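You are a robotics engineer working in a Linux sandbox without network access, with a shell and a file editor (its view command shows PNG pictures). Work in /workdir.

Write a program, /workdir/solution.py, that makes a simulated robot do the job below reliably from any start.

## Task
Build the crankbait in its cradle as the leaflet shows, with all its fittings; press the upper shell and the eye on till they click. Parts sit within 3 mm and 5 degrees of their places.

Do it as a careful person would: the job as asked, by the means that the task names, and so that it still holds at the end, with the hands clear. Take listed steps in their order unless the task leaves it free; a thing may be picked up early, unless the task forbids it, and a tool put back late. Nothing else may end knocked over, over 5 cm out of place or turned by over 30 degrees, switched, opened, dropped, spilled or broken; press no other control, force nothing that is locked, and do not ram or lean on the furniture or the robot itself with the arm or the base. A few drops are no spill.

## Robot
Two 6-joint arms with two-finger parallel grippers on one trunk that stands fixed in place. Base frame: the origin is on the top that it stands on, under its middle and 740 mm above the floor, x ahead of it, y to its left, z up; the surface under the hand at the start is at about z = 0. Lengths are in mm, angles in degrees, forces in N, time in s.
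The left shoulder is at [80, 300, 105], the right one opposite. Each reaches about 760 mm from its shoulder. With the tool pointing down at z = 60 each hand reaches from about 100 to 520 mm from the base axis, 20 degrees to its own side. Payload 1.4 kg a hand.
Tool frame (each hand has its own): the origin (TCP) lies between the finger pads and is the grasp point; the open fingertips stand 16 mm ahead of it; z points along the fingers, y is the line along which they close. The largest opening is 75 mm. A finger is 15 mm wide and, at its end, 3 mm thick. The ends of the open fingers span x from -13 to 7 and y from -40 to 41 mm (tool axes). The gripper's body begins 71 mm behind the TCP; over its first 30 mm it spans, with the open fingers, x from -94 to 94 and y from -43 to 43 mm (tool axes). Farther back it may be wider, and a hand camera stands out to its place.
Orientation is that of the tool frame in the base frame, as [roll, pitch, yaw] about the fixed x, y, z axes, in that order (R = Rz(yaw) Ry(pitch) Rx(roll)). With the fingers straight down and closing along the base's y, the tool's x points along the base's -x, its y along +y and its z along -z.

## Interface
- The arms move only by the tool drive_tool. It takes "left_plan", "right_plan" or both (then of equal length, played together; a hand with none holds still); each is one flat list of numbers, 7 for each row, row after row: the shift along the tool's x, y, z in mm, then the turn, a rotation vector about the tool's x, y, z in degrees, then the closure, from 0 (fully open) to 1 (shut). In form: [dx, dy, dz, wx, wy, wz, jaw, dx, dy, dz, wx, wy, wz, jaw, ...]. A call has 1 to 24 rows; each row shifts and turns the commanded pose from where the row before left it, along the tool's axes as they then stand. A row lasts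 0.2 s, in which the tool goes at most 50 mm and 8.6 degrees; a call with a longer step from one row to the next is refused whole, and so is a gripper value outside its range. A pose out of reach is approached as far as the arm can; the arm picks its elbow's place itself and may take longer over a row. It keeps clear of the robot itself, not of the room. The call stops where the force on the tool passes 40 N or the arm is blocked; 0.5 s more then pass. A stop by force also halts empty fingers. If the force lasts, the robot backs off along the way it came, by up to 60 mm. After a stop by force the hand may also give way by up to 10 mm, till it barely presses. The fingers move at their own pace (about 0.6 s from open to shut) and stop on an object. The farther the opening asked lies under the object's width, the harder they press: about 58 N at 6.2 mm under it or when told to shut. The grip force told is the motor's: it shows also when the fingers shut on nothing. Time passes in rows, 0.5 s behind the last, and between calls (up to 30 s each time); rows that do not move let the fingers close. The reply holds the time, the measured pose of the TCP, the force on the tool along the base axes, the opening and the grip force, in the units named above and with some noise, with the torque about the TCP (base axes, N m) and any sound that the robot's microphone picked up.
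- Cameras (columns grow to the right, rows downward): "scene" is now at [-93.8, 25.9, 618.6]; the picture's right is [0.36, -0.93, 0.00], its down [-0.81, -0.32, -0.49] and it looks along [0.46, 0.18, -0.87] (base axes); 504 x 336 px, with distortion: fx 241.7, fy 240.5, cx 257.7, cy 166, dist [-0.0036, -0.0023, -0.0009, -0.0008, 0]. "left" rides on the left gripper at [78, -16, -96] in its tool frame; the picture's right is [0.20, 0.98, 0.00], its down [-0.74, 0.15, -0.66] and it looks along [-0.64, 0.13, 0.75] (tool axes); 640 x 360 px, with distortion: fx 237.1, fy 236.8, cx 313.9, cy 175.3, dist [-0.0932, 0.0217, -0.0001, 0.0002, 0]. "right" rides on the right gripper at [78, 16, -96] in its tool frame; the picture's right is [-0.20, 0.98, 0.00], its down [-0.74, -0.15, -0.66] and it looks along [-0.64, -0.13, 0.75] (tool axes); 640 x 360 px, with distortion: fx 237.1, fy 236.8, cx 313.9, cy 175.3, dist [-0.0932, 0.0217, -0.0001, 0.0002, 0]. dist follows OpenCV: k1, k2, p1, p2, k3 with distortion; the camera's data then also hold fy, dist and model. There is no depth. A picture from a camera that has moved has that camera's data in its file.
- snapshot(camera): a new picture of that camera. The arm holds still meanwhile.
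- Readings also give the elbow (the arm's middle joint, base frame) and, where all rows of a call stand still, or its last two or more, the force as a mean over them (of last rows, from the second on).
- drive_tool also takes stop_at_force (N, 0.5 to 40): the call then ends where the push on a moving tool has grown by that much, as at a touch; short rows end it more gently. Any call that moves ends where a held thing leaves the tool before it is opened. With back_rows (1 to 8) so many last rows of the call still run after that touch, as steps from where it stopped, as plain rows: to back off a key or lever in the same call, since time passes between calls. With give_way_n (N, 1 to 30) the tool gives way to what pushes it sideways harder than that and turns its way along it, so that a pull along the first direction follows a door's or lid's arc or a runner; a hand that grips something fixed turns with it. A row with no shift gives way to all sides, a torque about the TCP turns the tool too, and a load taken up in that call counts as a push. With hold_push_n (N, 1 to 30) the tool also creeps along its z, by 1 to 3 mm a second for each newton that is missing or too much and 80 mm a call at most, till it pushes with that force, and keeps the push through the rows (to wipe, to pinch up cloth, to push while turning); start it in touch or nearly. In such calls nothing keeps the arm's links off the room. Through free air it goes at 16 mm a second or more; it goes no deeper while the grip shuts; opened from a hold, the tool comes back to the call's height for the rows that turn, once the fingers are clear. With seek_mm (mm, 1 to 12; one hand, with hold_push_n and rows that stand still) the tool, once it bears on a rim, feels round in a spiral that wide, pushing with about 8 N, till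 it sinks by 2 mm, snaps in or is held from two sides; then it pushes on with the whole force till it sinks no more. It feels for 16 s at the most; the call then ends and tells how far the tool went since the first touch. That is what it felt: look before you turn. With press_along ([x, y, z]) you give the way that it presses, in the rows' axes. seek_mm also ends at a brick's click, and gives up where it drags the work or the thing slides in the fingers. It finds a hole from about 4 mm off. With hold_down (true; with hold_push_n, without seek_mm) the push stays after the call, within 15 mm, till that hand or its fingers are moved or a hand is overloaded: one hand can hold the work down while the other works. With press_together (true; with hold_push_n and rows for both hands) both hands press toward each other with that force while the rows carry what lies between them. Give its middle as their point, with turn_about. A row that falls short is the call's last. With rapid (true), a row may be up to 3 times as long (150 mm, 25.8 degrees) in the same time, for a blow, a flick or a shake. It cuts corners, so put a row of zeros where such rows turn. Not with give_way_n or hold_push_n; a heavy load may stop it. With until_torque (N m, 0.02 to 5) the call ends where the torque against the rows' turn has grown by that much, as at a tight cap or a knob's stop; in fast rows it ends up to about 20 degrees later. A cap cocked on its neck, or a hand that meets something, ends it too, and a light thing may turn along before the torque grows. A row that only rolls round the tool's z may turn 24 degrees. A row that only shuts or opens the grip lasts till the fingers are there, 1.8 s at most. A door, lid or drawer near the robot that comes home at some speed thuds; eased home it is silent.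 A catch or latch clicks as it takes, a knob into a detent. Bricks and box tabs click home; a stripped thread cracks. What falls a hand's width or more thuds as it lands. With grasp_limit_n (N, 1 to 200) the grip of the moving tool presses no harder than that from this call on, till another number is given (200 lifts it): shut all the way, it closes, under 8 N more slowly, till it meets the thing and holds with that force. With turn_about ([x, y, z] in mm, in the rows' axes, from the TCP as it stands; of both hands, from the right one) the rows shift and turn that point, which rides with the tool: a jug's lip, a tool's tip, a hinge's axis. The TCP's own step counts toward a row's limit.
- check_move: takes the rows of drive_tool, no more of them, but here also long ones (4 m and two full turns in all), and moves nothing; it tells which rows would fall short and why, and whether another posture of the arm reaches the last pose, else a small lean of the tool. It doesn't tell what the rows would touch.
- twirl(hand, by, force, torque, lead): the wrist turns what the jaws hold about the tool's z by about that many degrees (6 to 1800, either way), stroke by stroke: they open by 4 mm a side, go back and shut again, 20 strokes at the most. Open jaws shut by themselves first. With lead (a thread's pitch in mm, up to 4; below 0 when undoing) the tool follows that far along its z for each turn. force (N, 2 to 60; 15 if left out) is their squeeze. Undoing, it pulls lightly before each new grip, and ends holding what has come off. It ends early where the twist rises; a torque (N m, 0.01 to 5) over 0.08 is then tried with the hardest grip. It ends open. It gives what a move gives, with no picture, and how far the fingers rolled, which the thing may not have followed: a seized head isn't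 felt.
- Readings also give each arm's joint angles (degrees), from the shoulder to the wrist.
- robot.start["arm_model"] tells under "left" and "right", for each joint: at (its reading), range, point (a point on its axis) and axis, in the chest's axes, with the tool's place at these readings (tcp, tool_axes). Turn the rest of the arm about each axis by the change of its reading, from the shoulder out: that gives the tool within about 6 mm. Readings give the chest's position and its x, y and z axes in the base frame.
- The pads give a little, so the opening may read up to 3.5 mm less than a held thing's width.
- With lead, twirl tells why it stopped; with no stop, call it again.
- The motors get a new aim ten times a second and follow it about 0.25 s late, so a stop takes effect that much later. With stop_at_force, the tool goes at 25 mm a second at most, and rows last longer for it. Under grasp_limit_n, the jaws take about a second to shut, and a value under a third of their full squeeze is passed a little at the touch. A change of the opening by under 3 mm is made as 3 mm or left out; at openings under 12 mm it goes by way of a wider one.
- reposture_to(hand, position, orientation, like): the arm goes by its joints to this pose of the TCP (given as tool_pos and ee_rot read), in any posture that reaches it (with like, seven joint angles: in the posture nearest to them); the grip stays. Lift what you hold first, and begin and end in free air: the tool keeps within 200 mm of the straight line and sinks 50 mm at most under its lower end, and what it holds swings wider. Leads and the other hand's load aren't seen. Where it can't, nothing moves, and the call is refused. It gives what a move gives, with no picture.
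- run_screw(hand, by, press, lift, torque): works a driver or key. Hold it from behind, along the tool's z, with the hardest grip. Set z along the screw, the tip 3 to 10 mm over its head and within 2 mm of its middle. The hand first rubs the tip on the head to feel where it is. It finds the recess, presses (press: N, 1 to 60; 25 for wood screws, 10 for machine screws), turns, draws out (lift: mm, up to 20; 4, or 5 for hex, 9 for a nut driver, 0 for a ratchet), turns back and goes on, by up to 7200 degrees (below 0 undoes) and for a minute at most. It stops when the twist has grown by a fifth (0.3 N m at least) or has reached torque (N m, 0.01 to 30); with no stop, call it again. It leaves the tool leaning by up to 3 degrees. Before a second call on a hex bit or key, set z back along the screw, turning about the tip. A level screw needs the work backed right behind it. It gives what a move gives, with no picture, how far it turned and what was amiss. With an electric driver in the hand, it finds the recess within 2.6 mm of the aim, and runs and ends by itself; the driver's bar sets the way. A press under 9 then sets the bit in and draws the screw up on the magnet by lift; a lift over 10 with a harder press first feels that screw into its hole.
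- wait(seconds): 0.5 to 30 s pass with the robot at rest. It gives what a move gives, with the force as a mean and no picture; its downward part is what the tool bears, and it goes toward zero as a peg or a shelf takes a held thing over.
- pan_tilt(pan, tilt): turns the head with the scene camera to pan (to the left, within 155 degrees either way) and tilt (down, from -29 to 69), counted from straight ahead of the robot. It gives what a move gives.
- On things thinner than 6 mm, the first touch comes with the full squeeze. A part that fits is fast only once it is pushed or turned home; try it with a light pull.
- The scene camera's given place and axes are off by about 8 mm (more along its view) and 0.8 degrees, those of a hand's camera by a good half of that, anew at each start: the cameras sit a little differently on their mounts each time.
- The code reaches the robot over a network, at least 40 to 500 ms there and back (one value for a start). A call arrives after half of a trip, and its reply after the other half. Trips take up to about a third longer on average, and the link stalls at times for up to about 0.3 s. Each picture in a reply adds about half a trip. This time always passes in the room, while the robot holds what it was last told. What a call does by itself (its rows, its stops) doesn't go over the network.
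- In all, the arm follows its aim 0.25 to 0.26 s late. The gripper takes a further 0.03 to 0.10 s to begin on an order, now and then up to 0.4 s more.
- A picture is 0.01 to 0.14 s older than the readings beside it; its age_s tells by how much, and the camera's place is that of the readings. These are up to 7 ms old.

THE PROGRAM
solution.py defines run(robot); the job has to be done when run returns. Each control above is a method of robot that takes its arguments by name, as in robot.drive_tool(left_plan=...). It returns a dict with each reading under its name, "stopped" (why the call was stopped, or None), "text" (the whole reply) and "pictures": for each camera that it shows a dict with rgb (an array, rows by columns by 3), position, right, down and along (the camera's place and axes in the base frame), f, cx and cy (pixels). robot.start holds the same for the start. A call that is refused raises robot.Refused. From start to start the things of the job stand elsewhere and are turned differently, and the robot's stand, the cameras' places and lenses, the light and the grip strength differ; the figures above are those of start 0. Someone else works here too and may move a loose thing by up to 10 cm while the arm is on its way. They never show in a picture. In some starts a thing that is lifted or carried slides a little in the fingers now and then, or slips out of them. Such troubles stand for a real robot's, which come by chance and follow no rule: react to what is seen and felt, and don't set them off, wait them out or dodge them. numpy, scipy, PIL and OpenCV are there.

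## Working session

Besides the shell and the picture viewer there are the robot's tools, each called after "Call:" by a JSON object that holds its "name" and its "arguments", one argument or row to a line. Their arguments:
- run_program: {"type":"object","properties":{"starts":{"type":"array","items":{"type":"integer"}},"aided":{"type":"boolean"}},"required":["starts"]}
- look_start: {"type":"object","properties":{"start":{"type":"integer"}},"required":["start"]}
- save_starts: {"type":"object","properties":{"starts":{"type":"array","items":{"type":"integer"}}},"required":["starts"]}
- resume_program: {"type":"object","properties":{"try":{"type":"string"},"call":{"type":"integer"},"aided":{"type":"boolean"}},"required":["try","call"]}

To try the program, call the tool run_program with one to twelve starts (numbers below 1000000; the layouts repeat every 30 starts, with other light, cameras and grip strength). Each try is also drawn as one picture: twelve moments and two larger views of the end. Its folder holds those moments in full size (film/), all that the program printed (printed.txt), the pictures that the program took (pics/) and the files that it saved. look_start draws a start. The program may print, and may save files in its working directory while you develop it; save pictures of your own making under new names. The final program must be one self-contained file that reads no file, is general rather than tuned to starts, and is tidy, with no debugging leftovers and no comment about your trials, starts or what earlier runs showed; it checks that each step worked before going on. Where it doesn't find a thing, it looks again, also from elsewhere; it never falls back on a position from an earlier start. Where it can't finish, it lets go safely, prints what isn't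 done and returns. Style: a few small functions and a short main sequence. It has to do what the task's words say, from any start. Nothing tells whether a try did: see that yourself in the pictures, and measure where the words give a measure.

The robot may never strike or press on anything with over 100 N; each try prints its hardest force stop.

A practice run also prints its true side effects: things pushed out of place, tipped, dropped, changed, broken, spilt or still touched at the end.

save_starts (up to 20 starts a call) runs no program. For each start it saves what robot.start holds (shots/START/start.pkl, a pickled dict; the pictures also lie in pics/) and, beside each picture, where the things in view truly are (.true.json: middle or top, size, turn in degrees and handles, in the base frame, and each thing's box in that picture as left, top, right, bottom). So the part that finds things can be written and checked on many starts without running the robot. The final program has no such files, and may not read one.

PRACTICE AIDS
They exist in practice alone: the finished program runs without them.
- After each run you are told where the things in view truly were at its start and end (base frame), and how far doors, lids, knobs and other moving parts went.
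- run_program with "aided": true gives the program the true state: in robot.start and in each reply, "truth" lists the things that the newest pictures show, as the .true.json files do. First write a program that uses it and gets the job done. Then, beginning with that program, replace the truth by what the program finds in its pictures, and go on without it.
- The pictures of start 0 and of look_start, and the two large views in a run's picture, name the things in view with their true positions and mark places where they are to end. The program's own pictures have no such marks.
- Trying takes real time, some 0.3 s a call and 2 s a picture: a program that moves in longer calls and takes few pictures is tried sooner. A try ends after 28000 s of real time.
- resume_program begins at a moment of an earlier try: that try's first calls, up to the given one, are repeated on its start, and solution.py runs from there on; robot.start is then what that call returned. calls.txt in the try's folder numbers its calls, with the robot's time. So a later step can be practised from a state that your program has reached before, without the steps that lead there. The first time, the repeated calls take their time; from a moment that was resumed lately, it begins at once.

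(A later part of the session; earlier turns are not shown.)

```bash
cd /workdir && cat src/i_find.py src/f_parts.py
```

```text
# ---------------------------------------------------------------- finding the things

GRID = np.stack(np.mgrid[-150:750:2, -750:850:2], -1)
WORK = ((GRID > (30, -700)) & (GRID < (570, 690))).all(-1)
# How far a part may seem to be from its seat (sideways, in height, in tilt and in yaw), and the least score there.
LEEWAY = {LOWER: (2, 1.6, 3, 3, .5), WEIGHT: (2.5, 4, 20, 1, .8), RATTLE: (2.5, 4, 20, 1, .8),
          HANGER: (1.4, 1.6, 7, 5, .58), LIP: (2.4, 1.8, 4.5, 4.5, .5), FIN: (1.8, 1.3, 3, 4, .5),
          UPPER: (2.5, 3.8, 3, 3, .42), EYE: (3, 4.8, 28, 1, .45)}


def from_above(picture, colour=COLOURS[0]):
    """Where on the grid, at the boards' height, a picture shows a colour or anything at all."""
    if picture.above is None:
        hue, points = picture.hues().copy(), np.dstack([GRID, np.full(WORK.shape, 12)])
        for shape, T, _ in picture.screens[:2]:
            for solid in shape.solids:
                cv2.fillConvexPoly(hue, cv2.convexHull(picture.pixels(moved(T, solid)).astype(np.int32)), (np.nan,) * 2)
        hue[[0, -1]] = hue[:, [0, -1]] = np.nan
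        hue = np.nan_to_num(sample(hue, np.array([picture.pixels(row) for row in points])), nan=99)
        near = norm(points - picture.eye, axis=2) < 560
        picture.above = [np.packbits(near & within(hue, each), 1) for each in COLOURS]
    return np.unpackbits(picture.above[COLOURS.index(colour)], 1) > 0


def depth_in(mask):
    return 2 * np.minimum(cv2.distanceTransform(mask.astype(np.uint8), cv2.DIST_L2, 5), 1000)


def chart(bench):
    """Maps the clutter, once as it must be kept off and once with room to spare.

    All that is neither mat nor known rises steeply, and the leaflet leans back from its long foot.
    """
    shown, mat, wood = masks = np.zeros((3, *WORK.shape), bool)
    for picture in bench.pictures:
        masks |= [from_above(picture, colour) for colour in COLOURS[:3]]
    bench.explained = bench.explained | (grown(bench.solid()[::2, ::2], 6) > 0)
    odd = ~(mat | wood | bench.explained)
    heights = np.minimum(3 * depth_in(odd), np.where(shown, 130, 70))
    foot = (cv2.blur(np.float32(odd), (61, 3)) > .8) & (GRID[..., 0] > 410)
    leaflet = cv2.dilate(np.uint8(np.maximum.accumulate(foot)), np.ones((5, 81)))
    bench.boards = grown(depth_in(wood & ~mat), 1) > 3
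    shell_board = bench.boards & (grown(bench.solid([bench.board])[::2, ::2], 4) < 0)
    heights = np.maximum(heights, np.minimum(5.5 * np.cumsum(leaflet, 0), 380))
    bench.clutter = np.maximum([.8 * heights - 20, heights], np.where(shell_board, [[[10]], [[18]]], -1))
    bench.clutter = np.float32(bench.clutter).repeat(2, 1).repeat(2, 2)


def station(bench, part=None):
    """The zone that belongs to this job, or to a part of it; other work may lie farther along the table."""
    zone = WORK & (GRID[..., 1] > 40 - bench.arms[1].links.fence)
    if bench.cradle.known:
        zone &= GRID[..., 1] < bench.cradle.T[1, 3] + 540
    if part and part.small and not part.grip and bench.board.known:
        zone &= norm(GRID - bench.board.T[:2, 3], axis=2) < 320
    return zone


def sharp(picture):
    return from_above(picture) & (norm(GRID - picture.eye[:2], axis=2) < 270)


def survey(bench, zone, pictures=()):
    """Looks from above at every spot of a zone that the pictures lack, and gives the new ones as they come."""
    unseen = zone & ~np.any([sharp(picture) for picture in pictures], axis=0)
    for arm in sorted(bench.arms, key=lambda arm: arm.parked):
        while (gaps := depth_in(unseen) * (GRID[..., 1] * arm.links.points[0, 1] > -5000)).max() > 14:
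            point = GRID[np.unravel_index(gaps.argmax(), gaps.shape)]
            unseen &= norm(GRID - point, axis=2) > 40
            with contextlib.suppress(Trouble):
                picture = view(bench, np.r_[point, 0], 300, [arm])
                unseen &= ~sharp(picture)
                yield picture


def stencils(shape, yaw):
    """Two filters that average over a shape's outline from above, and over a band around it."""
    solids = [moved(turn(z=yaw), solid - shape.middle)[:, 1::-1] / 2 for solid in shape.solids + shape.supports]
    half = int(abs(np.vstack(solids)).max()) + 9
    inside = np.zeros((2 * half + 1,) * 2, np.float32)
    for solid in solids:
        cv2.fillConvexPoly(inside, cv2.convexHull((solid + half + .5).astype(np.int32)), 1)
    around = grown(inside, 8) - grown(inside, 4)
    return inside / inside.sum(), around / around.sum()


def clues(bench, thing, pictures):
    """Where the pictures show a patch of a thing's colour and size on bare ground: points and yaws, best first."""
    others = [part for part in bench.parts if part is not thing and thing.host and not (part.placed and part.shell)]
    area = np.s_[50:400, 10:760]
    allowed = ((station(bench, thing) if thing.host else WORK) & (grown(bench.solid(others)[::2, ::2], 2) < 0))[area]
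    cradle = (bench.solid([bench.cradle], thing)[::2, ::2][area] > 0) & (thing.shape.colour is not GREY)
    like, bare, total = np.zeros((3, *allowed.shape), np.float32)
    for picture in pictures:
        shown, mat, wood, patch = (from_above(picture, colour)[area] for colour in (*COLOURS[:3], thing.shape.colour))
        weight = shown / (((GRID[area] - picture.eye[:2]) ** 2 @ [1, 1]) / 200 ** 2 + 1) ** 2
        like += weight * patch
        bare += weight * ((mat | wood | cradle) & ~patch)
        total += weight
    like, bare = like / (total + .01), (bare + .005) / (total + .01)
    yaws = [0] if thing.round else range(0, 180, 15)
    answers = np.array([cv2.filter2D(like, -1, inside) * cv2.filter2D(bare, -1, around) ** (4 if thing.small else 2)
                        for yaw in yaws for inside, around in [stencils(thing.shape, yaw)]])
    top = cv2.GaussianBlur(answers.max(0), (0, 0), 1)
    peaks = np.argwhere((top > .03) & (top == cv2.dilate(top, np.ones((9 if thing.small else 41,) * 2))) & allowed)
    return [(np.r_[GRID[area][i, j], 12], yaws[answers[:, i, j].argmax()])
            for i, j in sorted(peaks, key=lambda k: -top[tuple(k)])]


def stances(thing, yaw, under):
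    """The ways in which a thing may lie at about a yaw on these heights, in one list for each side it may rest on."""
    uneven, on_shell = int(np.ptp(under) > 8), int(np.median(under) > 22)
    if thing.round:
        fallen = [turn(z=yaw) @ turn(y=90) for yaw in range(0, 180, 30)]
        leaning = [turn(z=yaw) @ turn(y=45) for yaw in range(0, 360, 45)]
        return [[at()], fallen] + [[turn(x=180)]] * (not thing.slug) + [leaning] * on_shell
    flat, askew = [(0, 0)], [(0, 0), (14, 0), (-14, 0), (0, 7), (0, -7)]
    sides = {LOWER: [askew], UPPER: [askew], LIP: [flat, [(90, 0)]], FIN: [askew if uneven else flat],
             HANGER: [flat, [(40, 0), (-40, 0)]][:1 + uneven]}.get(thing.shape, [flat])
    return [[turn(z=yaw + quarter + off) @ turn(*tilt) for quarter in range(0, 360, 90 if thing.shape is BOARD else 180)
             for off in (-6, 0, 6) for tilt in tilts] for tilts in sides]


def lying(thing, stance, floor, eye, point):
    """A thing's pose when it lies in a stance on the floor, behind a point as seen from an eye."""
    T = stance @ at(*-thing.shape.middle)
    rise = -moved(T, thing.shape.corners)[:, 2].min()
    for z in np.arange(40., -1, -2):
        middle = eye + (point - eye) * (z + rise - eye[2]) / (point[2] - eye[2])
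        if floor[cells(middle)] > z - 1.5:
            break
    return at(*middle) @ T


def match(bench, thing, pictures, point, yaw):
    """The fits of a thing about a point, in the two pictures that show it best, unless another part is known there."""
    floor = bench.floor(thing) if isinstance(thing, Part) else np.zeros(CELLS)
    outline = moved(at(*point, yaw), 1.2 * (thing.shape.corners - thing.shape.middle))
    pictures = sorted(pictures, key=lambda picture: -picture.shows(outline).mean() ** 3 / norm(point - picture.eye))
    sigmas, reach = ((8, 8, 6, 3, 3, 12), 14) if thing.small else ((15, 15, 10, 8, 8, 8), 16)
    guesses = [(picture, [lying(thing, stance, floor, picture.eye, point) for stance in side])
               for picture in pictures[:2] for side in stances(thing, yaw, floor[cells(outline)])]
    fits = [locate(picture, thing.shape, poses, sigmas, reach) for picture, poses in guesses]
    others = [other.middle for other in bench.parts if other.known and other.small and other is not thing]
    return [found for found in fits if found.score > thing.shape.sure
            and not (thing.small and any(norm(moved(found.T, thing.shape.middle) - other) < 9 for other in others))]


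def spot(bench, thing, pictures, tries=2):
    """The fits of a thing anywhere in the pictures."""
    return [found for clue in clues(bench, thing, pictures)[:tries] for found in match(bench, thing, pictures, *clue)]


def sightings(bench, part, picture):
    """The poses that a picture allows for a part: near the one it had or, if it is loose, elsewhere."""
    fits = [locate(picture, part.shape, [part.T], (5, 5, 5, 6, 6, 8), 16)]
    if best(fits).score < .9:
        fits += match(bench, part, [picture], part.middle, yaw_of(part.T))
        if best(fits).score < .62:
            fits += spot(bench, part, [picture])
    return [found for found in fits if found.score > max(part.shape.sure, best(fits).score - .25)]


def confirm(picture, part, first):
    """How well a picture from another side bears out a fit."""
    cov = 2 * first.cov + spread(.7, .7, .7, .5, .5, .5)
    found = locate(picture, part.shape, [first.T], cov, 20 if part.small else 12)
    change = unstep(inv(first.T) @ found.T)
    found.score = np.sqrt(found.score * first.score) - change @ np.linalg.solve(cov, change) / 500
    return found


def examine(bench, part):
    """Fixes a loose part's pose from two sides; false if it is not in sight there."""
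    eyes, fits, blank = [], [], 0
    while len(eyes) < 5 and blank < 2 + bool(fits):
        aim = part.middle
        picture = view(bench, aim, 150 if part.small else 210, shun=eyes[-2:])
        found = best(confirm(picture, part, first) for first in fits)
        if found.score > (.65 if part.slug or part.shape is HANGER else .5):
            part.put(found.T)
            return True
        eyes.append(picture.eye)
        new = sightings(bench, part, picture)
        fits, blank = [first for first in fits[-4:] if first.score > .55] + new, blank + (not new)
        if fits:
            part.put(best(fits).T)
        if norm(part.middle - aim) > 50:
            fits = []
    return False


def seated(bench, part):
    """Whether two or more slanting views together show a part in its seat."""
    eyes, views = [part.middle + UP], []
    while len(views) < 3 and len(eyes) < 6:
        picture = view(bench, part.middle, 150 if part.small else 210, shun=eyes)
        eyes.append(picture.eye)
        if not bench.oriented:
            check_cradle(bench, picture.arm)
            continue
        views.append((picture, part.shape))
        if len(views) > 1:
            found = fit(views, part.goal, spread(1.5, 1.5, 2, 4, 4, 3))
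            turned = inv(part.goal) @ found.T
            miss = moved(turned, part.shape.middle) - part.shape.middle
            off = [norm(miss[:2]), abs(miss[2]), tilt_of(turned), 0 if part.round else abs(yaw_of(turned))]
            if np.less(off, LEEWAY[part.whole][:4]).all() and found.score > LEEWAY[part.whole][4]:
                return True
    return False


def in_socket(picture, part):
    """Whether a close picture shows the eye in its socket, and not on the rim."""
    found = fit([(picture, EYE)], at(z=1) @ part.goal, spread(.7, .7, 1, 3, 3, 1))
    return found.score > .38 and norm((found.T - part.goal)[:2, 3]) < 3.3


def candidates(bench, part):
    """Poses in which to look for a part: the one it had, then those that a new survey shows."""
    if part.known:
        yield part.T
    part.forget()
    bench.pictures = []
    take_stock(bench)
    if part.on_board is not None and bench.board.known and not part.grip:
        yield bench.board.T @ part.on_board
    fits = [best(match(bench, part, bench.pictures, *clue)) for clue in clues(bench, part, bench.pictures)[:6]]
    yield from [found.T for found in sorted(fits, key=lambda found: -found.score)[:3] if found.score]


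def find(bench, part):
    """Makes sure where a part lies, and how."""
    for T in candidates(bench, part):
        part.put(T)
        if examine(bench, part):
            return chart(bench)
    for other in bench.parts:
        if other.whole is part.whole and other.anchor is None:
            other.forget()
    part.doubt()
    raise Trouble(f'the {part.name} is not to be found')


def level_off(bench, part):
    """If a part seems to rest flat on something, takes that to be exactly so."""
    T, middle, floor = part.T, part.middle, bench.floor(part)
    axis = T[:3, abs(T[2, :3]).argmax()]
    askew = np.degrees(np.cross(axis * np.sign(axis[2]), UP))
    T = at(*middle) @ turn(*askew) @ at(*-middle) @ T
    foot = moved(T, part.shape.corners)[:, 2].min()
    around = middle + level(circle(0, 0, 3 if part.whole is EYE else 12, 12), 0)
    under = np.r_[0, np.maximum(floor[cells(around)] - .3, 0).round()]
    rest = under[abs(under - foot).argmin()]
    even = norm(askew) < (9 if part.round or part.shape is LIP else 3)
    part.flat = False
    if even and abs(rest - foot) < (6 if part.slug or part.shell else 3.5):
        part.put(at(z=rest - foot) @ T)
        part.flat = not part.shell


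def landmark(bench, thing, pictures):
    """Looks for the cradle or the board in the pictures, and marks it if a closer look bears it out."""
    bare = .7 if bench.parts[0].anchor is thing else 1
    for clue in clues(bench, thing, pictures)[:2]:
        found = best(match(bench, thing, pictures, *clue))
        if found.score > .6 * bare:
            picture = view(bench, moved(found.T, thing.shape.middle), 250)
            found = best(spot(bench, thing, [picture]))
            if found.score > .75 * bare and (thing is bench.cradle
                                             or locate(picture, RINGS, [found.T], [1] * 6, 1).score > .6):
                bench.mark(thing, at(*found.T[:2, 3], 0, yaw_of(found.T)))
                bench.stage(picture, picture.arm)
                return bench.sight(picture.arm, picture, thing)
    return False


def find_cradle(bench):
    """Finds the cradle anew; the shells in it are then to be checked."""
    shells = [part for part in bench.parts if part.shell and part.placed]
    for part in shells:
        part.doubt()
        part.placed = part is not shells[-1]
    middle = WORK & (abs(GRID[..., 1]) < 200) & (abs(GRID[..., 0] - 330) < 80)
    for picture in itertools.chain(survey(bench, middle), survey(bench, station(bench))):
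        if landmark(bench, bench.cradle, [picture]):
            return
    raise Trouble('the cradle is not to be found')


def check_cradle(bench, arm):
    """Makes sure that the cradle stands where it stood."""
    view(bench, bench.cradle.middle, 250, [arm])
    if not bench.cradle.seen:
        if bench.surveyed:
            find_cradle(bench)
        raise Trouble('the cradle has been moved')


def take_stock(bench):
    """Looks over the whole table, and finds the board if it is not where it was."""
    pictures, going_on, board_seen = bench.pictures, bool(bench.pictures), False
    for _ in range(2):
        for picture in survey(bench, station(bench), pictures):
            pictures.append(picture)
            board_seen |= bench.board.seen
            if going_on:
                chart(bench)
        board_seen = board_seen or landmark(bench, bench.board, pictures)
        if board_seen:
            bench.arms[1].links.fence = max(FENCE, 330 - bench.board.T[1, 3])
    for picture in pictures:
        picture.camera, picture.above = picture.arm.pose(picture.q) @ picture.arm.mount, None
    chart(bench)


def learn_errors(bench):
    """Learns the arms' errors afresh from how the cradle shows; the first arm looks again in case it was moved."""
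    for arm in bench.arms:
        bench.errors.fade(arm.slots, 0, Errors.ARM)
    bench.board.forget()
    find_cradle(bench)
    first, second = sorted(bench.arms, key=lambda arm: arm.parked)
    bench.pictures = []
    for arm, distance in [(first, 300), (first, 170), (second, 300), (second, 220), (second, 170), (first, 220)]:
        with contextlib.suppress(Trouble):
            shun = [picture.eye for picture in bench.pictures[-1:]]
            bench.pictures.append(view(bench, bench.cradle.middle, distance, [arm], shun))
        if not bench.cradle.seen:
            check_cradle(bench, arm)
        chart(bench)


def get_bearings(bench):
    """Learns the arms' errors, then where everything lies."""
    bench.surveyed = False
    chart(bench)
    learn_errors(bench)
    take_stock(bench)
    for part in sorted(bench.parts, key=lambda part: (part.on_board is None, part.small)):
        if part.grip:
            continue
        if part.on_board is not None and bench.board.known:
            part.anchor, part.offset, part.flat = bench.board, part.on_board, True
        elif (found := best(spot(bench, part, bench.pictures, 3 if part.small else 1))).score:
            part.put(found.T)
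    chart(bench)
    bench.surveyed = True


# ---------------------------------------------------------------- the parts and the ways to hold them

PAD, PADS = np.array([(7, -30), (7, 16), (-4.5, 16), (-47, -30)]), at(1, 0, 11)


class Grip:
    """A tool pose in a part's frame, and the part's width between the pads."""

    def __init__(self, T, width, cost=0.):
        self.T, self.width, self.cost = T, width, cost


def pinch(x, y, z, low, yaw, lean):
    """The tool pose with the pads on a point and the fingertips no lower than low."""
    corners = moved(hand(0, 0, 0, 0, lean), np.insert(PAD, 1, 0, axis=1))
    lowest = corners[:, 2].argmin()
    height = corners[:, 2] - corners[lowest, 2]
    near = np.interp(z - low, height[lowest::-1], corners[lowest::-1, 0])
    far = np.interp(z - low, height[lowest:], corners[lowest:, 0])
    return at(x, y, low, yaw) @ hand(-min((near + far) / 2, near + 8), 0, -corners[lowest, 2], 0, lean)


def pinches(width, yaws, *holds, rest=np.eye(4), leans=range(-30, 41, 10)):
    """Grips at every lean for each hold (x, y, z, low, cost) on a part that lies in some pose of rest."""
    return [Grip(inv(rest) @ pinch(*hold, yaw, lean), width, cost) for *hold, cost in holds for yaw in yaws
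            for lean in leans]


def shell_grips(z, *depths):
    return [grip for x in (-15, -30, 0, -45, 18, 38, 58)
            for grip in pinches(2 * half_width(x) + 1, (0, 180), *[(x, 0, z, low, cost + abs(x + 15) / 10)
                                                                   for low, cost in depths])]


def slug_grips(width):
    standing, lying = range(-65, 66, 5), (-110, -90, 90, 110)
    return [Grip(hand(0, 0, z, 0, lean) @ at(-1.25, 0, -13.5), width, cost)
            for z, leans, cost in [(15, standing, 0), (17.5, standing, 1), (14, lying, 4)] for lean in leans]


def hanger_grips():
    tipped = [Grip(hand(0, y, 1.25, yaw, lean) @ at(-1.25, 0, -13), 12.2, 6)
              for y in (-17.5, -20) for yaw in (90, -90) for lean in (-65, -50, -35, 35, 50, 65)]
    holds = [(0, y, 1.5, low, cost) for y, low, cost in [(-21.5, -2.5, 0), (-20, -2.5, 1), (-18.5, -2.5, 3)]]
    flush = [grip for lean in range(-30, 41, 10) for low in (-.6, .3)
             for grip in pinches(12.2, (90, -90), (0, -17.8, 1.5, low, 4 + low + abs(lean) / 5), leans=[lean])]
    return pinches(12.2, (90, -90), *holds) + flush + tipped


def fin_grips():
    return pinches(44, (0, 180), (52, 0, 1.5, -2.5, 0), (52, 0, 1.5, -.6, 2), (52, 0, 1.5, .3, 4))


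def lip_grips():
    """By its faces or, when it has fallen over, by its ends: leaning far enough to stand it up, or just to move it."""
    grips = pinches(2.8, (0, 180), (14, 0, 7, 2, 0), (29, 0, 4, -4, 1))
    for side in (1, -1):
        fallen = at(z=1.4) @ turn(x=90 * side)
        grips += pinches(48, [90 * side], (24, -1.5 * side, 1.4, .3, 20), rest=fallen, leans=(44, 47))
        grips += pinches(48, [90 * side], (24, 0, 1.4, .3, 20), rest=fallen, leans=(-20, 0, 20))
    return grips


def eye_grips():
    leans = -33, -20, 0, 20, 35, 45
    return (pinches(12, [0], (0, 0, 5.5, 2.8, 0), (0, 0, 6.5, 4.8, 5))
            + pinches(12, (0, 180), (0, 0, 6, 1.5, 5), rest=at(z=6) @ turn(y=90) @ at(z=-4.2), leans=leans)
            + pinches(12, [0], (0, 0, 4, .8, 5), rest=at(z=8) @ turn(x=180), leans=leans))


class Thing:
    """Something on the table. Its pose T, once known, may ride on an arm, a mark or another thing."""

    def __init__(self, name, shape):
        self.name, self.whole, self.host, self.anchor, self.offset, self.seen = name, shape, None, None, None, False
        self.slug, self.shell = shape in (WEIGHT, RATTLE), shape in (LOWER, UPPER)
        self.round, self.small = self.slug or shape is EYE, np.ptp(shape.corners[:, 0]) < 100

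    @property
    def shape(self):
        return self.whole if self.held else self.whole.sunk if self.inserted else self.whole.loose

    @property
    def known(self):
        return self.offset is not None and getattr(self.anchor, 'known', True)

    @property
    def held(self):
        return isinstance(self.anchor, Arm) or isinstance(self.anchor, Thing) and self.anchor.held

    @property
    def inserted(self):
        return self.host is not None and self.anchor is self.host

    @property
    def middle(self):
        return moved(self.T, self.shape.middle)

    @property
    def T(self):
        return self.offset if self.anchor is None else self.anchor.T @ self.offset

    def forget(self):
        self.anchor = self.offset = None

    def put(self, T, anchor=None):
        self.anchor, self.offset = anchor, T if anchor is None else inv(anchor.T) @ T


class Hook:
    """How a part is hooked in: the corner that dips first, its tilt, from where it slides home, and how near."""

    def __init__(self, corner, tilt, start, leeway):
        self.corner, self.slide, self.leeway = corner, -np.r_[start, 0], leeway
        self.entry = at(*start) @ at(*corner) @ turn(*tilt) @ inv(at(*corner))


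class Part(Thing):
    """A thing that goes to a seat on its host; it starts to engage at a depth over that seat."""

    def __init__(self, name, shape, host, seat, depth, grips, on_board=None, hook=None, spots=()):
        super().__init__(name, shape)
        self.host, self.seat, self.depth, self.grips = host, seat, depth, grips
        self.on_board, self.hook, self.spots = on_board, hook, spots
        self.foot, self.rise = shape.corners[:, 2].min(), 3 if self.slug else 2 if shape is EYE else 0
        self.placed = self.flat = self.balked = False
        self.grip, self.clicks, self.tries = None, 0, 0

    @property
    def goal(self):
        return self.host.T @ self.seat

    def doubt(self):
        """Takes the part to be in its seat, till a look has shown whether it is."""
        self.placed = False
        self.put(self.goal, self.host)

    def twins(self, T):
        """The poses that look the same as this one."""
        turns = [turn(z=yaw) for yaw in range(0, 360, 15)] if self.round else [at()]
        flips = [at(), at(z=20 * self.slug) @ turn(x=180)] if self.slug or self.shape is LIP else [at()]
        return np.array([T @ flip @ spin for flip in flips for spin in turns])


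def leaflet(cradle):
    """The parts in the order in which they go in."""
    lower = Part('lower shell', LOWER, cradle, at(z=24), 8, shell_grips(-3, (-8.5, 0), (-5, 3)))
    slugs = [Part(f'{name} {k % 2 + 1}', shape, lower, at(x, y, -10.5), 10.5, slug_grips(2 * radius - 1.2))
             for k, ((x, y, radius), (name, shape)) in
             enumerate(zip(POCKETS, 2 * [('weight', WEIGHT)] + 2 * [('rattle', RATTLE)]))]
    hangers = [Part(f'hanger {k + 1}', HANGER, lower, at(x, y, -3), 3, hanger_grips(), at(-66 + 50 * k, -52, 22.3),
                    Hook((8, 3, 0), (-11, 6), (-3, -2), 1.15)) for k, (x, y) in enumerate(RECESSES)]
    diving_lip = Part('lip', LIP, lower, SLIT @ at(1.2), 11, lip_grips(), at(-75, 6, 26),
                      Hook((0, 1.4, -10.8), (-11, -4), (3, -1.4), 3.5))
    tail_fin = Part('fin', FIN, lower, at(65, 0, -3), 3, fin_grips(), at(21, -60, 22),
                    Hook((0, 6.5, 0), (-6, -11), (2, -3), 2.3))
    upper = Part('upper shell', UPPER, lower, at(.6), 10, shell_grips(6, (1.8, 0), (4.5, 3)),
                 spots=[(0, 0), (-42, 4), (50, 0)])
    return [lower, *slugs, *hangers, diving_lip, tail_fin, upper,
            Part('eye', EYE, upper, at(*SOCKET, 10), 4, eye_grips(), at(45, 10, 18), spots=3 * [(0, 0)])]
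```

```bash
cd /workdir && cat src/e_arm.py src/h_plan.py
```

```text
# ---------------------------------------------------------------- the arms

DOWN = turn(y=180)
FENCE = 445  # how far out the right hand may go, unless the board shows that the table goes on
JOINTS = [0, 1, 3, 4, 5, 6]
PARKED = np.array([-17, -20, 55, 55, 90, 0])
SLACK = np.array([.25, .7, .6, .5, .5, .5])
STIFFNESS = 1000 * np.radians([85, 85, 85, 9, 10, 10])
WIGGLE = np.outer([*np.linspace(2.1, .9, 10) * (-1) ** np.arange(10), 0], [.3, .7, -.55, .5, .55, .5])


def hand(x, y, z, yaw=0., lean=0.):
    """A tool pose with the fingers down, leaning toward the heading yaw."""
    return at(x, y, z, yaw) @ turn(y=-lean) @ DOWN


def clicked(reply):
    return any(sound in reply['text'].partition('heard')[2] for sound in ('click', 'snap'))


class Errors:
    """A Kalman filter for the gap between the arms' readings and the truth.

    For each arm it holds the joints' zeros and sag, the base's and the tool's
    offset, and a drift that holds only near the last posture. For each landmark
    it holds x, y and yaw.
    """
    ARM = np.array([1, 1.5, 1.5, 2.5, 2, 1.5, 0, 1, 1.5, 3, 3, 0, 3, 3, 3, .5, .7, .05,
                    1, 1, 2, .5, .5, .5, .7, .7, .7, .2, .2, .2])

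    def __init__(self):
        self.x, self.cov = np.zeros(0), np.zeros((0, 0))

    def add(self, values, sigmas):
        self.x, self.cov = np.r_[self.x, values], block_diag(self.cov, spread(*sigmas))
        return np.arange(len(self.x) - len(values), len(self.x))

    def fade(self, slots, kept, sigmas):
        scale = np.ones(len(self.x))
        scale[slots] = kept
        self.x, self.cov = self.x * scale, self.cov * np.outer(scale, scale)
        self.cov[slots, slots] += (1 - kept ** 2) * sigmas ** 2

    def learn(self, miss, slots, noise):
        """Takes in that miss(), which depends on these slots, should be zero, unless that is too unlikely."""
        def miss_at(x):
            self.x = x
            return miss()

        old, J = self.x, np.zeros((6, len(self.x)))
        now = miss_at(old)
        J[:, slots] = np.array([miss_at(old + d) - now for d in .01 * np.eye(len(old))[slots]]).T / .01
        firmness = np.linalg.inv(J @ self.cov @ J.T + noise)
        gain, x = self.cov @ J.T @ firmness, old
        for _ in range(3):
            surprise = miss_at(x) + J @ (old - x)
            x = old - gain @ surprise
        likely = surprise @ firmness @ surprise < 80
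        self.x, self.cov = (x, self.cov - gain @ J @ self.cov) if likely else (old, self.cov)
        return likely


class Mark:
    """The place of a landmark, kept in the filter."""

    def __init__(self, errors, T):
        self.errors, self.slots = errors, errors.add([*T[:2, 3], yaw_of(T)], [20, 20, 8])

    @property
    def T(self):
        x, y, yaw = self.errors.x[self.slots]
        return at(x, y, 0, yaw)


class Linkage:
    """An arm's joints. Angles and poses may come in stacks."""

    def __init__(self, model, chest):
        self.rest, self.range, axes, points = (np.array(model[key], float)[JOINTS]
                                               for key in ('at', 'range', 'axis', 'point'))
        self.axes, self.points = unit(axes), points + chest
        self.tool = frame(model['tool_axes'], np.add(model['tcp'], chest))
        self.twists = np.zeros((6, 4, 4))
        self.twists[:, :3, :3] = np.cross(np.eye(3), self.axes[:, None])
        self.twists[:, :3, 3] = np.cross(self.points, self.axes)
        base, shoulder, elbow, hinge, swivel, roll = self.points
        wrist = roll + self.axes[5] * ((swivel - roll) @ self.axes[5])
        self.wrist = inv(self.tool) @ [*wrist, 1]
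        self.shoulder = (shoulder - base)[2] + 1j * norm((shoulder - base)[:2])
        self.senses = np.sign(self.axes[range(6), [2, 1, 1, 1, 0, 2]])
        self.fence = FENCE if self.points[0, 1] < 0 else np.inf
        self.lengths = norm(elbow - shoulder), norm(hinge - elbow), norm(wrist - hinge)

    def chain(self, q):
        """The tool's pose, and each joint's axis and place."""
        a = np.radians(q - self.rest)[..., None, None]
        links = np.eye(4) + np.sin(a) * self.twists + (1 - np.cos(a)) * (self.twists @ self.twists)
        for j in range(1, 6):
            links[..., j, :, :] = links[..., j - 1, :, :] @ links[..., j, :, :]
        axes, points = ((links[..., :3, :3] @ v[..., None])[..., 0] for v in (self.axes, self.points))
        return links[..., 5, :, :] @ self.tool, axes, points + links[..., :3, 3]

    def pose(self, q, errors=None):
        """The tool's pose as it reads or, given the arm's errors, as it truly is."""
        T, axes, points = self.chain(q)
        if errors is None:
            return T
        lever = np.cross(axes, (T @ [-30, 0, -110, 1])[..., None, :3] - points)[..., 2] / 300
        bent = self.chain(q + errors[:6] + errors[6:12] * lever)[0]
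        return step(errors[12:18]) @ bent @ step(errors[18:24] + errors[24:])

    def strain(self, q, point, force):
        """How far the soft joints must be told past their place for a point of the tool to push with a force."""
        T, axes, points = self.chain(q)
        return np.cross(axes, (T @ [*point, 1])[..., None, :3] - points) @ force / STIFFNESS

    def bends(self, T):
        """The angles between the links for a pose, by the plain geometry of the arm."""
        wrist = (T @ self.wrist)[..., :3] - self.points[0]
        heading = np.arctan2(wrist[..., 1], wrist[..., 0])
        x, y, z = ((T[..., 0, k] + 1j * T[..., 1, k]) * np.exp(-1j * heading) for k in range(3))
        pitch = np.arctan2(-z.real, -T[..., 2, 2])
        upper, fore, drop = self.lengths
        reach = wrist[..., 2] + 1j * norm(wrist[..., :2], axis=-1) - self.shoulder + drop * np.exp(1j * pitch)
        elbow = np.arccos(np.clip((abs(reach) ** 2 - upper ** 2 - fore ** 2) / (2 * upper * fore), -1, 1))
        lift = np.angle(reach / (upper + fore * np.exp(1j * elbow)))
        swivel, roll = np.arctan2(z.imag, np.hypot(z.real, T[..., 2, 2])), np.arctan2(-x.imag, y.imag)
        return self.senses * np.degrees(np.stack([heading, lift, elbow, pitch - lift - elbow, swivel, roll], -1))

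    def solve(self, T, errors=None, rounds=5):
        """The angles for a pose, and the room that they have."""
        zero, aim = self.rest - self.bends(self.tool), T
        for _ in range(rounds):
            aim = aim @ np.linalg.solve(self.pose(zero + self.bends(aim), errors), T)
        q = zero + self.bends(aim)
        return q, self.room(q, aim)

    def room(self, q, T):
        """How many degrees a posture keeps from the limits, a stretched elbow, the fence and the robot itself."""
        side = np.array([1, np.sign(self.points[0, 1]), 1])
        wrist, grip, camera = ((T @ p)[..., :3] * side for p in (self.wrist, [-28, 0, -37, 1], [64, 0, -131, 1]))
        balls = [(grip, (60, 300, 46), 152), (camera, (60, 300, 75), 128), (grip, (20, -300, 60), 175),
                 (camera, (60, -300, 75), 128), (wrist, (30, -300), 155), (grip, (0, 0), 110), (camera, (0, 0), 62)]
        clear = [norm(point[..., :len(centre)] - centre, axis=-1) - radius for point, centre, radius in balls]
        clear += [self.fence - radius - point[..., 1] for point, radius in [(wrist, 60), (grip, 75), (camera, 45)]]
        clear += [self.fence - 375 + 264 * np.sin(np.radians(q[..., :2].clip((0, -90), (90, 0)))).prod(-1)]
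        clear += [norm(wrist[..., :2] - (60, 300), axis=-1) / 2 - 22, q[..., 2] - 25, 2 * (89 - q[..., 0])]
        return np.minimum(np.minimum(q - self.range[:, 0], self.range[:, 1] - q).min(-1), np.min(clear, 0) / 2)


class Arm:
    """One arm, steered in its joints: q is where they read, aim where they are told to go."""

    def __init__(self, robot, side, errors):
        self.robot, self.side, self.errors = robot, side, errors
        self.links = Linkage(robot.start['arm_model'][side], robot.start['chest position'])
        self.slots = errors.add(0 * Errors.ARM, Errors.ARM)
        self.read(robot.start)
        self.aim, self.seen_at, self.trim, self.gape, self.load = self.q, self.q, np.zeros(6), 75, None
        self.mount = inv(self.links.pose(self.q)) @ Picture(robot.start['pictures'][side]).camera
        self.told_mount, self.told_sums = self.mount, np.c_[.02 * np.eye(6), np.zeros(6)]
        self.parked = self.adrift = False
        self.cast, self.clicks, self.gripping, self.snags = (0, 0), 0, 0., []

    def read(self, reply):
        T = at(*reply[self.side + '_tool_pos'])
        T[:3, :3] = Rotation.from_euler('xyz', reply[self.side + '_ee_rot'], degrees=True).as_matrix()
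        self.q = self.links.solve(T)[0]
        self.opening = reply[self.side + '_opening']
        self.tangled = abs(np.array(reply[self.side + '_joint angles'])[JOINTS] - self.q).max() > 30

    def pose(self, q):
        return self.links.pose(q, self.errors.x[self.slots])

    @property
    def T(self):
        return self.pose(self.q)

    def solve(self, T, rounds=4):
        return self.links.solve(T, self.errors.x[self.slots], rounds)

    def rows(self, path):
        """Rows that take the aim through these angles; steps that are too long are halved."""
        path, jaw = np.vstack([self.aim, *path]), np.clip(1 - self.gape / 75, 0, 1)
        while True:
            poses = self.links.pose(path)
            rows = np.array([[*unstep(inv(a) @ b), jaw] for a, b in zip(poses, poses[1:])])
            long = np.nonzero((norm(rows[:, :3], axis=1) > 45) | (norm(rows[:, 3:6], axis=1) > 8.3))[0]
            if not len(long):
                return rows
            path = np.insert(path, long + 1, (path[long] + path[long + 1]) / 2, axis=0)

    def play(self, path, **options):
        """Runs the joints through these angles; false if the arm was stopped."""
        path = np.clip(np.array(path) - self.trim, *(self.links.range + (.3, -.3)).T)
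        rows, self.parked = self.rows(path), False
        for k in range(0, len(rows), 24):
            try:
                reply = self.robot.drive_tool(**{self.side + '_plan': rows[k:k + 24].ravel().tolist()}, **options)
            except self.robot.Refused as refusal:
                self.aim = self.q
                raise Trouble(f'a move was refused ({refusal})') from refusal
            self.read(reply)
            self.clicks += clicked(reply)
            halted = reply['stopped'] or 'out of reach' in reply['text']
            self.aim, self.adrift = (self.q, True) if halted else (path[-1], self.adrift)
            self.snags += [path[-1]] * bool(halted)
            if self.load and (self.opening < self.gripping / 2 or 'left the tool' in str(reply['stopped'])):
                part, self.load = self.load, None
                part.put(at(z=12 - part.middle[2]) @ part.T)
                raise Trouble(f'the {part.name} slipped out')
            if halted:
                return False
        return True

    def reset_aim(self):
        """Tells the robot the aim outright. Rows count from its last command, and a stop of either arm shifts that."""
        aim = PARKED if self.tangled else self.aim
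        T = self.links.pose(aim)
        angles = Rotation.from_matrix(T[:3, :3]).as_euler('xyz', degrees=True)
        with contextlib.suppress(self.robot.Refused):
            self.read(self.robot.reposture_to(hand=self.side, position=T[:3, 3].tolist(), orientation=angles.tolist(),
                                              like=np.insert(aim, 2, 0).tolist()))
            self.aim, self.trim, self.adrift = aim, np.zeros(6), False

    def straight(self, start, T, count):
        """Angles for so many steps along the straight way between two poses."""
        way = unstep(inv(start) @ T)
        path, room = self.solve(np.array([start @ step(way * (k + 1) / count) for k in range(count)]))
        if room[-1] < -1.5:
            raise Trouble(f'the {self.side} arm does not reach there')
        return path

    def line(self, T, pace=12):
        way = unstep(inv(self.T) @ T)
        return self.straight(self.T, T, int(max(norm(way[:3]) / pace, norm(way[3:]) / 5)) + 1)

    def lead(self, path):
        """A path with each joint led by as much as its friction holds it back."""
        return path + SLACK * np.clip((path - np.vstack([self.q, path[:-1]])) * len(path) / .1, -1, 1)

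    def move(self, T, pace=12):
        path = self.line(T, pace)
        return self.play([*self.lead(path), self.lead(path)[-1], path[-1]])

    def wiggle(self, T):
        """Goes to a pose with a dying wiggle of all joints, which gets past their friction; gives the joints' miss."""
        path = self.line(T)
        self.play([*self.lead(path), *(path[-1] + WIGGLE * self.links.senses)])
        return self.q - path[-1]

    def settle(self, T):
        """Goes to a pose in free air exactly."""
        for _ in range(3):
            miss = np.clip(self.wiggle(T), -3, 3)
            self.trim = np.clip(self.trim + miss * np.where(abs(miss) > .45, .8, .3), -5, 5)
            if abs(miss).max() < .55:
                break

    def bear(self, point, *stages):
        """Goes through stages (pose, force, rows), while a point of the tool pushes with that force."""
        path, start, before = [], self.T, 0 * UP
        for T, force, count in stages:
            steps = zip(self.straight(start, T, count), np.linspace(before, force, count + 1)[1:])
            path += [q + self.links.strain(q, point, push) for q, push in steps]
            start, before = T, force
        return self.play(self.lead(np.array(path)))

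    def set_jaws(self, opening, force=200):
        self.gape = opening
        self.play([self.aim + self.trim], grasp_limit_n=force)

    def snapshot(self):
        """A picture. The joints creep, so they are read anew from the camera's told place, less its steady offset."""
        reply = self.robot.snapshot(camera=self.side)
        self.clicks += clicked(reply)
        picture = Picture(reply['pictures'][self.side], cast=self.cast)
        told, read = picture.camera @ inv(self.told_mount), self.links.pose(self.q)
        axes = np.c_[np.eye(3), read[:3, :3]]
        self.told_sums += axes.T @ np.c_[axes, (told - read)[:3, 3]]
        told[:3, 3] -= axes @ np.linalg.solve(self.told_sums[:, :6], self.told_sums[:, 6])
        picture.arm, picture.q = self, self.links.solve(told)[0]
        self.errors.fade(self.slots[24:], .8 * np.exp(-norm(picture.q - self.seen_at) / 25), Errors.ARM[24:])
        self.q = self.seen_at = picture.q
        return picture


# ---------------------------------------------------------------- planning

GAP, HOVER = 6, 36


def hand_cloud():
    """Points on the hand with its fingers shut, and the way that each goes as they open."""
    finger = [(x, y, z) for z in (16, 13, 10, 6, 2, -3, -9, -16, -23, -30, -38)
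              for x in np.linspace(7, np.interp(z, [-46, -30, -9, 16], [-70, -47, -27, -4.5]), 5)
              for y in np.linspace(0, GAP + np.interp(z, [-46, -30, -9, 16], [30, 16.2, 7.7, 2.8]), 3)]
    body = [*itertools.product(np.linspace(-90, 7, 9), np.linspace(-52, 52, 9), [-46]),
            *itertools.product((62, 78, 94), (-32, 0, 32), (-80, -112)),
            *np.vstack([level(circle(-44, 0, 42, 8), z) for z in (-100, -150, -200, -250)])]
    return (np.vstack([finger, np.multiply(finger, (1, -1, 1)), body]),
            np.repeat([(0, .5, 0), (0, -.5, 0), (0, 0, 0)], [len(finger), len(finger), len(body)], axis=0))


HAND, SPREAD = hand_cloud()


def cloud(arm):
    """Points on a hand and on what it holds, in the tool frame."""
    points = HAND + (arm.opening - 2 * GAP * (not arm.load)) * SPREAD
    return np.vstack([points, moved(arm.load.offset, arm.load.shape.corners)]) if arm.load else points


def sunk(maps, tools, clouds):
    """How deep the points that ride on each tool pose lie under each height map."""
    points = clouds @ tools[:, :3, :3].swapaxes(1, 2) + tools[:, None, :3, 3]
    k = cells(points)
    return [(heights[k] - points[..., 2]).max(1) for heights in maps]


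def effort(arm, tools, widths, ground, hover=HOVER, slack=0):
    """How awkward each tool pose is; infinite where it cannot be had, even with some slack."""
    shape, widths = tools.shape[:-2], np.broadcast_to(widths, tools.shape[:-2]).ravel()
    tools = tools.reshape(-1, 4, 4)
    cost = np.full(len(tools), np.inf)
    likely = np.nonzero((arm.links.solve(tools, rounds=0)[1] > -8) & (tools[:, 2, 2] < -.5))[0]
    for k in np.array_split(likely, len(likely) // 400 + 1):
        q, room = arm.solve(tools[k], 2)
        room = np.minimum(room - 2.5, arm.solve(at(z=hover) @ tools[k], 2)[1]) if hover else room - 2.5
        hard, soft = sunk(ground, tools[k], HAND + widths[k, None, None] * SPREAD)
        steep = np.maximum(-tools[k, 2, :3] @ unit(np.array([-78, 0, 112])), .2)
        awkward = np.minimum(1 / steep ** 2 - 1, 7) + 4 * (1 + tools[k, 2, 2])
        tight = np.maximum([(8 - room) / 3, soft / 4, 2 * hard, (60 - q[:, 2]) / 3 * bool(hover)], 0).sum(0)
        snagged = sum(np.maximum(0, 6 - norm(q - snag, axis=1) / 5) for snag in arm.snags)
        cost[k] = np.where((room > -slack / 2) & (hard < .1 + slack), awkward + tight + snagged, np.inf)
    return cost.reshape(shape)


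def free_stops(part, ground):
    """Poses for a part on the bare mat (spot, yaw), and how tight a place each is."""
    room = cv2.distanceTransform((ground[1] < 3).astype(np.uint8), cv2.DIST_L2, 5)
    spots = np.mgrid[130:460:30, -330:460:30].reshape(2, -1).T
    spots = spots[np.argsort(norm(spots - (200, 0), axis=1))]
    stops = np.array([at(*spot, -part.foot) for spot in spots])[:, None] @ [turn(z=yaw) for yaw in range(0, 360, 15)]
    corners = np.vstack(part.shape.solids)
    body = np.vstack([corners, (corners + corners.mean(0)) / 2])
    room = room[cells(body @ stops[..., :3, :3].swapaxes(-1, -2) + stops[..., None, :3, 3])].min(-1)
    good = np.nonzero(room.max(1) > 12)[0][:36]
    return stops[good], np.where(room > 8, np.maximum(30 - room, 0) / 4, np.inf)[good]


def route(bench, part, aside=False):
    """A part's next move, to its seat or to a stop on the mat.

    Gives the arm, the grip, the poses in which to take and to leave the part, and whether that is its seat.
    A shell that cannot be had otherwise is taken as if it lay rolled a little to one side.
    """
    ground, holder = bench.ground(part), part.anchor if part.held else None
    grips = part.grips + ([Grip(inv(part.offset), holder.opening)] if holder else [])
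    G, widths, extra = (np.array([getattr(grip, key) for grip in grips]) for key in ('T', 'width', 'cost'))

    def table(poses, wanted, slack=0):
        cost = np.full(poses.shape[:-2] + wanted.shape, np.inf)
        for a, (arm, k) in enumerate(zip(bench.arms, wanted)):
            cost[..., a, k] = effort(arm, poses[..., None, :, :] @ G[k], widths[k], ground, slack=slack) + extra[k] / 2
        return cost

    every = np.ones((2, len(grips)), bool)
    rolled = [part.T @ turn(x=roll) for roll in (-12, 12) if part.shell]
    starts, ends = np.array([*rolled, *part.twins(part.T)]), part.twins(at(z=part.rise) @ part.goal)
    take, give = table(starts, every & (not holder), 3 * (part.tries > 6)), table(ends, every)
    take[:len(rolled)] += 60
    if holder:
        take[-1, bench.arms.index(holder), -1] = 0
        give[..., -1] = table(ends, take[-1] == 0, 4)[..., -1]
    if part.hook:
        entry = table(at(z=part.depth) @ ends @ part.hook.entry, every, 4)
        give = np.maximum(give, np.minimum(entry, give + 15))
    total = take.min(0) + give + 1000 * aside
    seats, bother = len(ends), 25 if part.shape is LIP else 7 if part.slug else 12
    if total.min() > bother + 2:
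        stops, tight = free_stops(part, ground)
        onward = (table(stops, np.isfinite(give.min(0))) + give.min(0)).min((2, 3))
        onward = onward.min(1, keepdims=True) if part.round else onward
        onward = np.minimum(onward, 40 + norm(stops[..., :3, 3] - part.goal[:3, 3], axis=-1) / 20)
        askew = holder or starts[len(rolled):, 2, 2].max() < .9
        for tilt in (0, -8, 8, -16, 16, 90, 104) if askew else (0,):
            trouble = bother + (tilt / 10) ** 2 + 40 * (0 < abs(tilt) < 90 and part.shape is LIP)
            if trouble > total.min():
                break
            leaning = turn(x=tilt) if part.shape is HANGER or part.shape is LIP and tilt >= 90 else turn(y=tilt)
            leave = at(z=part.foot - moved(leaning, part.shape.corners)[:, 2].min()) @ stops @ leaning
            if tilt == 90:
                onward = np.minimum(table(leave, every & (G[:, 2, 2] < -.5)).min((2, 3)), 60)
            cost = take.min(0) + table(at(z=2) @ leave, np.isfinite(take.min(0)), 4 if holder else 2) + trouble
            total = np.concatenate([total, (cost + (onward + tight)[..., None, None]).reshape(-1, *every.shape)])
            ends = np.concatenate([ends, leave.reshape(-1, 4, 4)])
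    if not np.isfinite(total.min()):
        raise Trouble(f'no hand can move the {part.name}')
    end, a, g = np.unravel_index(total.argmin(), total.shape)
    return bench.arms[a], grips[g], starts[take[:, a, g].argmin()], ends[end], end < seats


def swing(bench, arm, goal):
    """Takes an arm to joint angles, over what stands on the table."""
    if arm.parked or arm.adrift or abs(arm.trim).max() > 1.5:
        arm.reset_aim()
    start, ground, points = arm.aim + arm.trim, bench.ground()[1:], cloud(arm)
    s = np.linspace(0, 1, 41)[:, None]
    bump, options = np.minimum(1, 6 * np.minimum(s, 1 - s)), []
    for lift in (0, 3, 6, 10, 15, 22, 30, 40):
        path = start + (goal - start) * (np.clip(1.25 * s - .125, 0, 1) if lift else s) - bump * [0, lift, 0, 0, 0, 0]
        path[:, 1] = np.maximum(path[:, 1], min(-50, start[1], goal[1]))
        poses = arm.pose(path)
        away = np.minimum(*(norm(poses[:, :2, 3] - end[:2, 3], axis=1) for end in poses[[0, -1]]))
        depth = sunk(ground, poses, points)[0] + np.minimum(8 + away / 2, 30)
        cramp = np.maximum(-arm.links.room(path, poses), 0).sum()
        options.append((np.maximum(depth, 0).sum() + 100 * cramp + lift, lift, path, poses))
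    _, _, path, poses = min(options, key=lambda option: option[:2])
    hops = np.array([unstep(inv(a) @ b) for a, b in zip(poses, poses[1:])])
    pace = [norm(hops[:, :3], axis=1) / 38, norm(hops[:, 3:], axis=1) / 7.5, abs(np.diff(path[:, 0])) / 7]
    rows = np.r_[0, np.cumsum(np.max(pace, 0) + 1e-6)]
    marks = np.linspace(0, rows[-1], int(rows[-1]) + 2)[1:]
    if not arm.play(np.array([np.interp(marks, rows, angles) for angles in path.T]).T):
        raise Trouble(f'the {arm.side} arm was stopped on its way')


def park(bench, arm):
    if not arm.parked:
        swing(bench, arm, PARKED)
        arm.parked = True


def travel(bench, arm, T):
    """Takes a hand to a pose in free air, with the other one out of the way."""
    park(bench, bench.arms[arm is bench.arms[0]])
    swing(bench, arm, arm.solve(T)[0])


def view(bench, point, distance, arms=None, shun=()):
    """Looks at a point from about a distance, and from another side than any of the eyes to shun."""
    ground, options = [bench.ground()[1] + margin for margin in (10, 50)], []
    turned = np.array([hand(0, 0, 0, yaw, lean) for yaw in range(0, 360, 15) for lean in range(-30, 56, 7)])
    for arm, farther, aside in itertools.product(arms or bench.arms, (1, .85, 1.25), (0, -.55, .55)):
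        cameras, tools = turned @ arm.mount, turned.copy()
        rays = cameras[:, :3, :3] @ unit(np.array([aside, -.35, 1]))
        tools[:, :3, 3] = point - farther * distance * rays - cameras[:, :3, 3]
        cost = 3 * arm.parked + 8 * abs(farther - 1) + 3 * abs(aside) + 6 * (1 + rays[:, 2])
        cost += abs(arm.links.solve(tools, rounds=0)[0] - arm.q).max(1) / 100
        for eye in shun:
            apart = .4 if norm((eye - point)[:2]) < 1 else .85
            cost += 12 * np.maximum(0, 1 - norm(rays - unit(point - eye), axis=1) / apart)
        k = cost < min([option[0] for option in options], default=np.inf)
        if k.any():
            cost = cost[k] + effort(arm, tools[k], 75, ground, 0)
            options.append((cost.min(), arm, tools[k][cost.argmin()]))
    cost, arm, T = min(options, key=lambda option: option[0])
    if not np.isfinite(cost):
        raise Trouble('no hand camera can look there')
    travel(bench, arm, T)
    return bench.look(arm)
```

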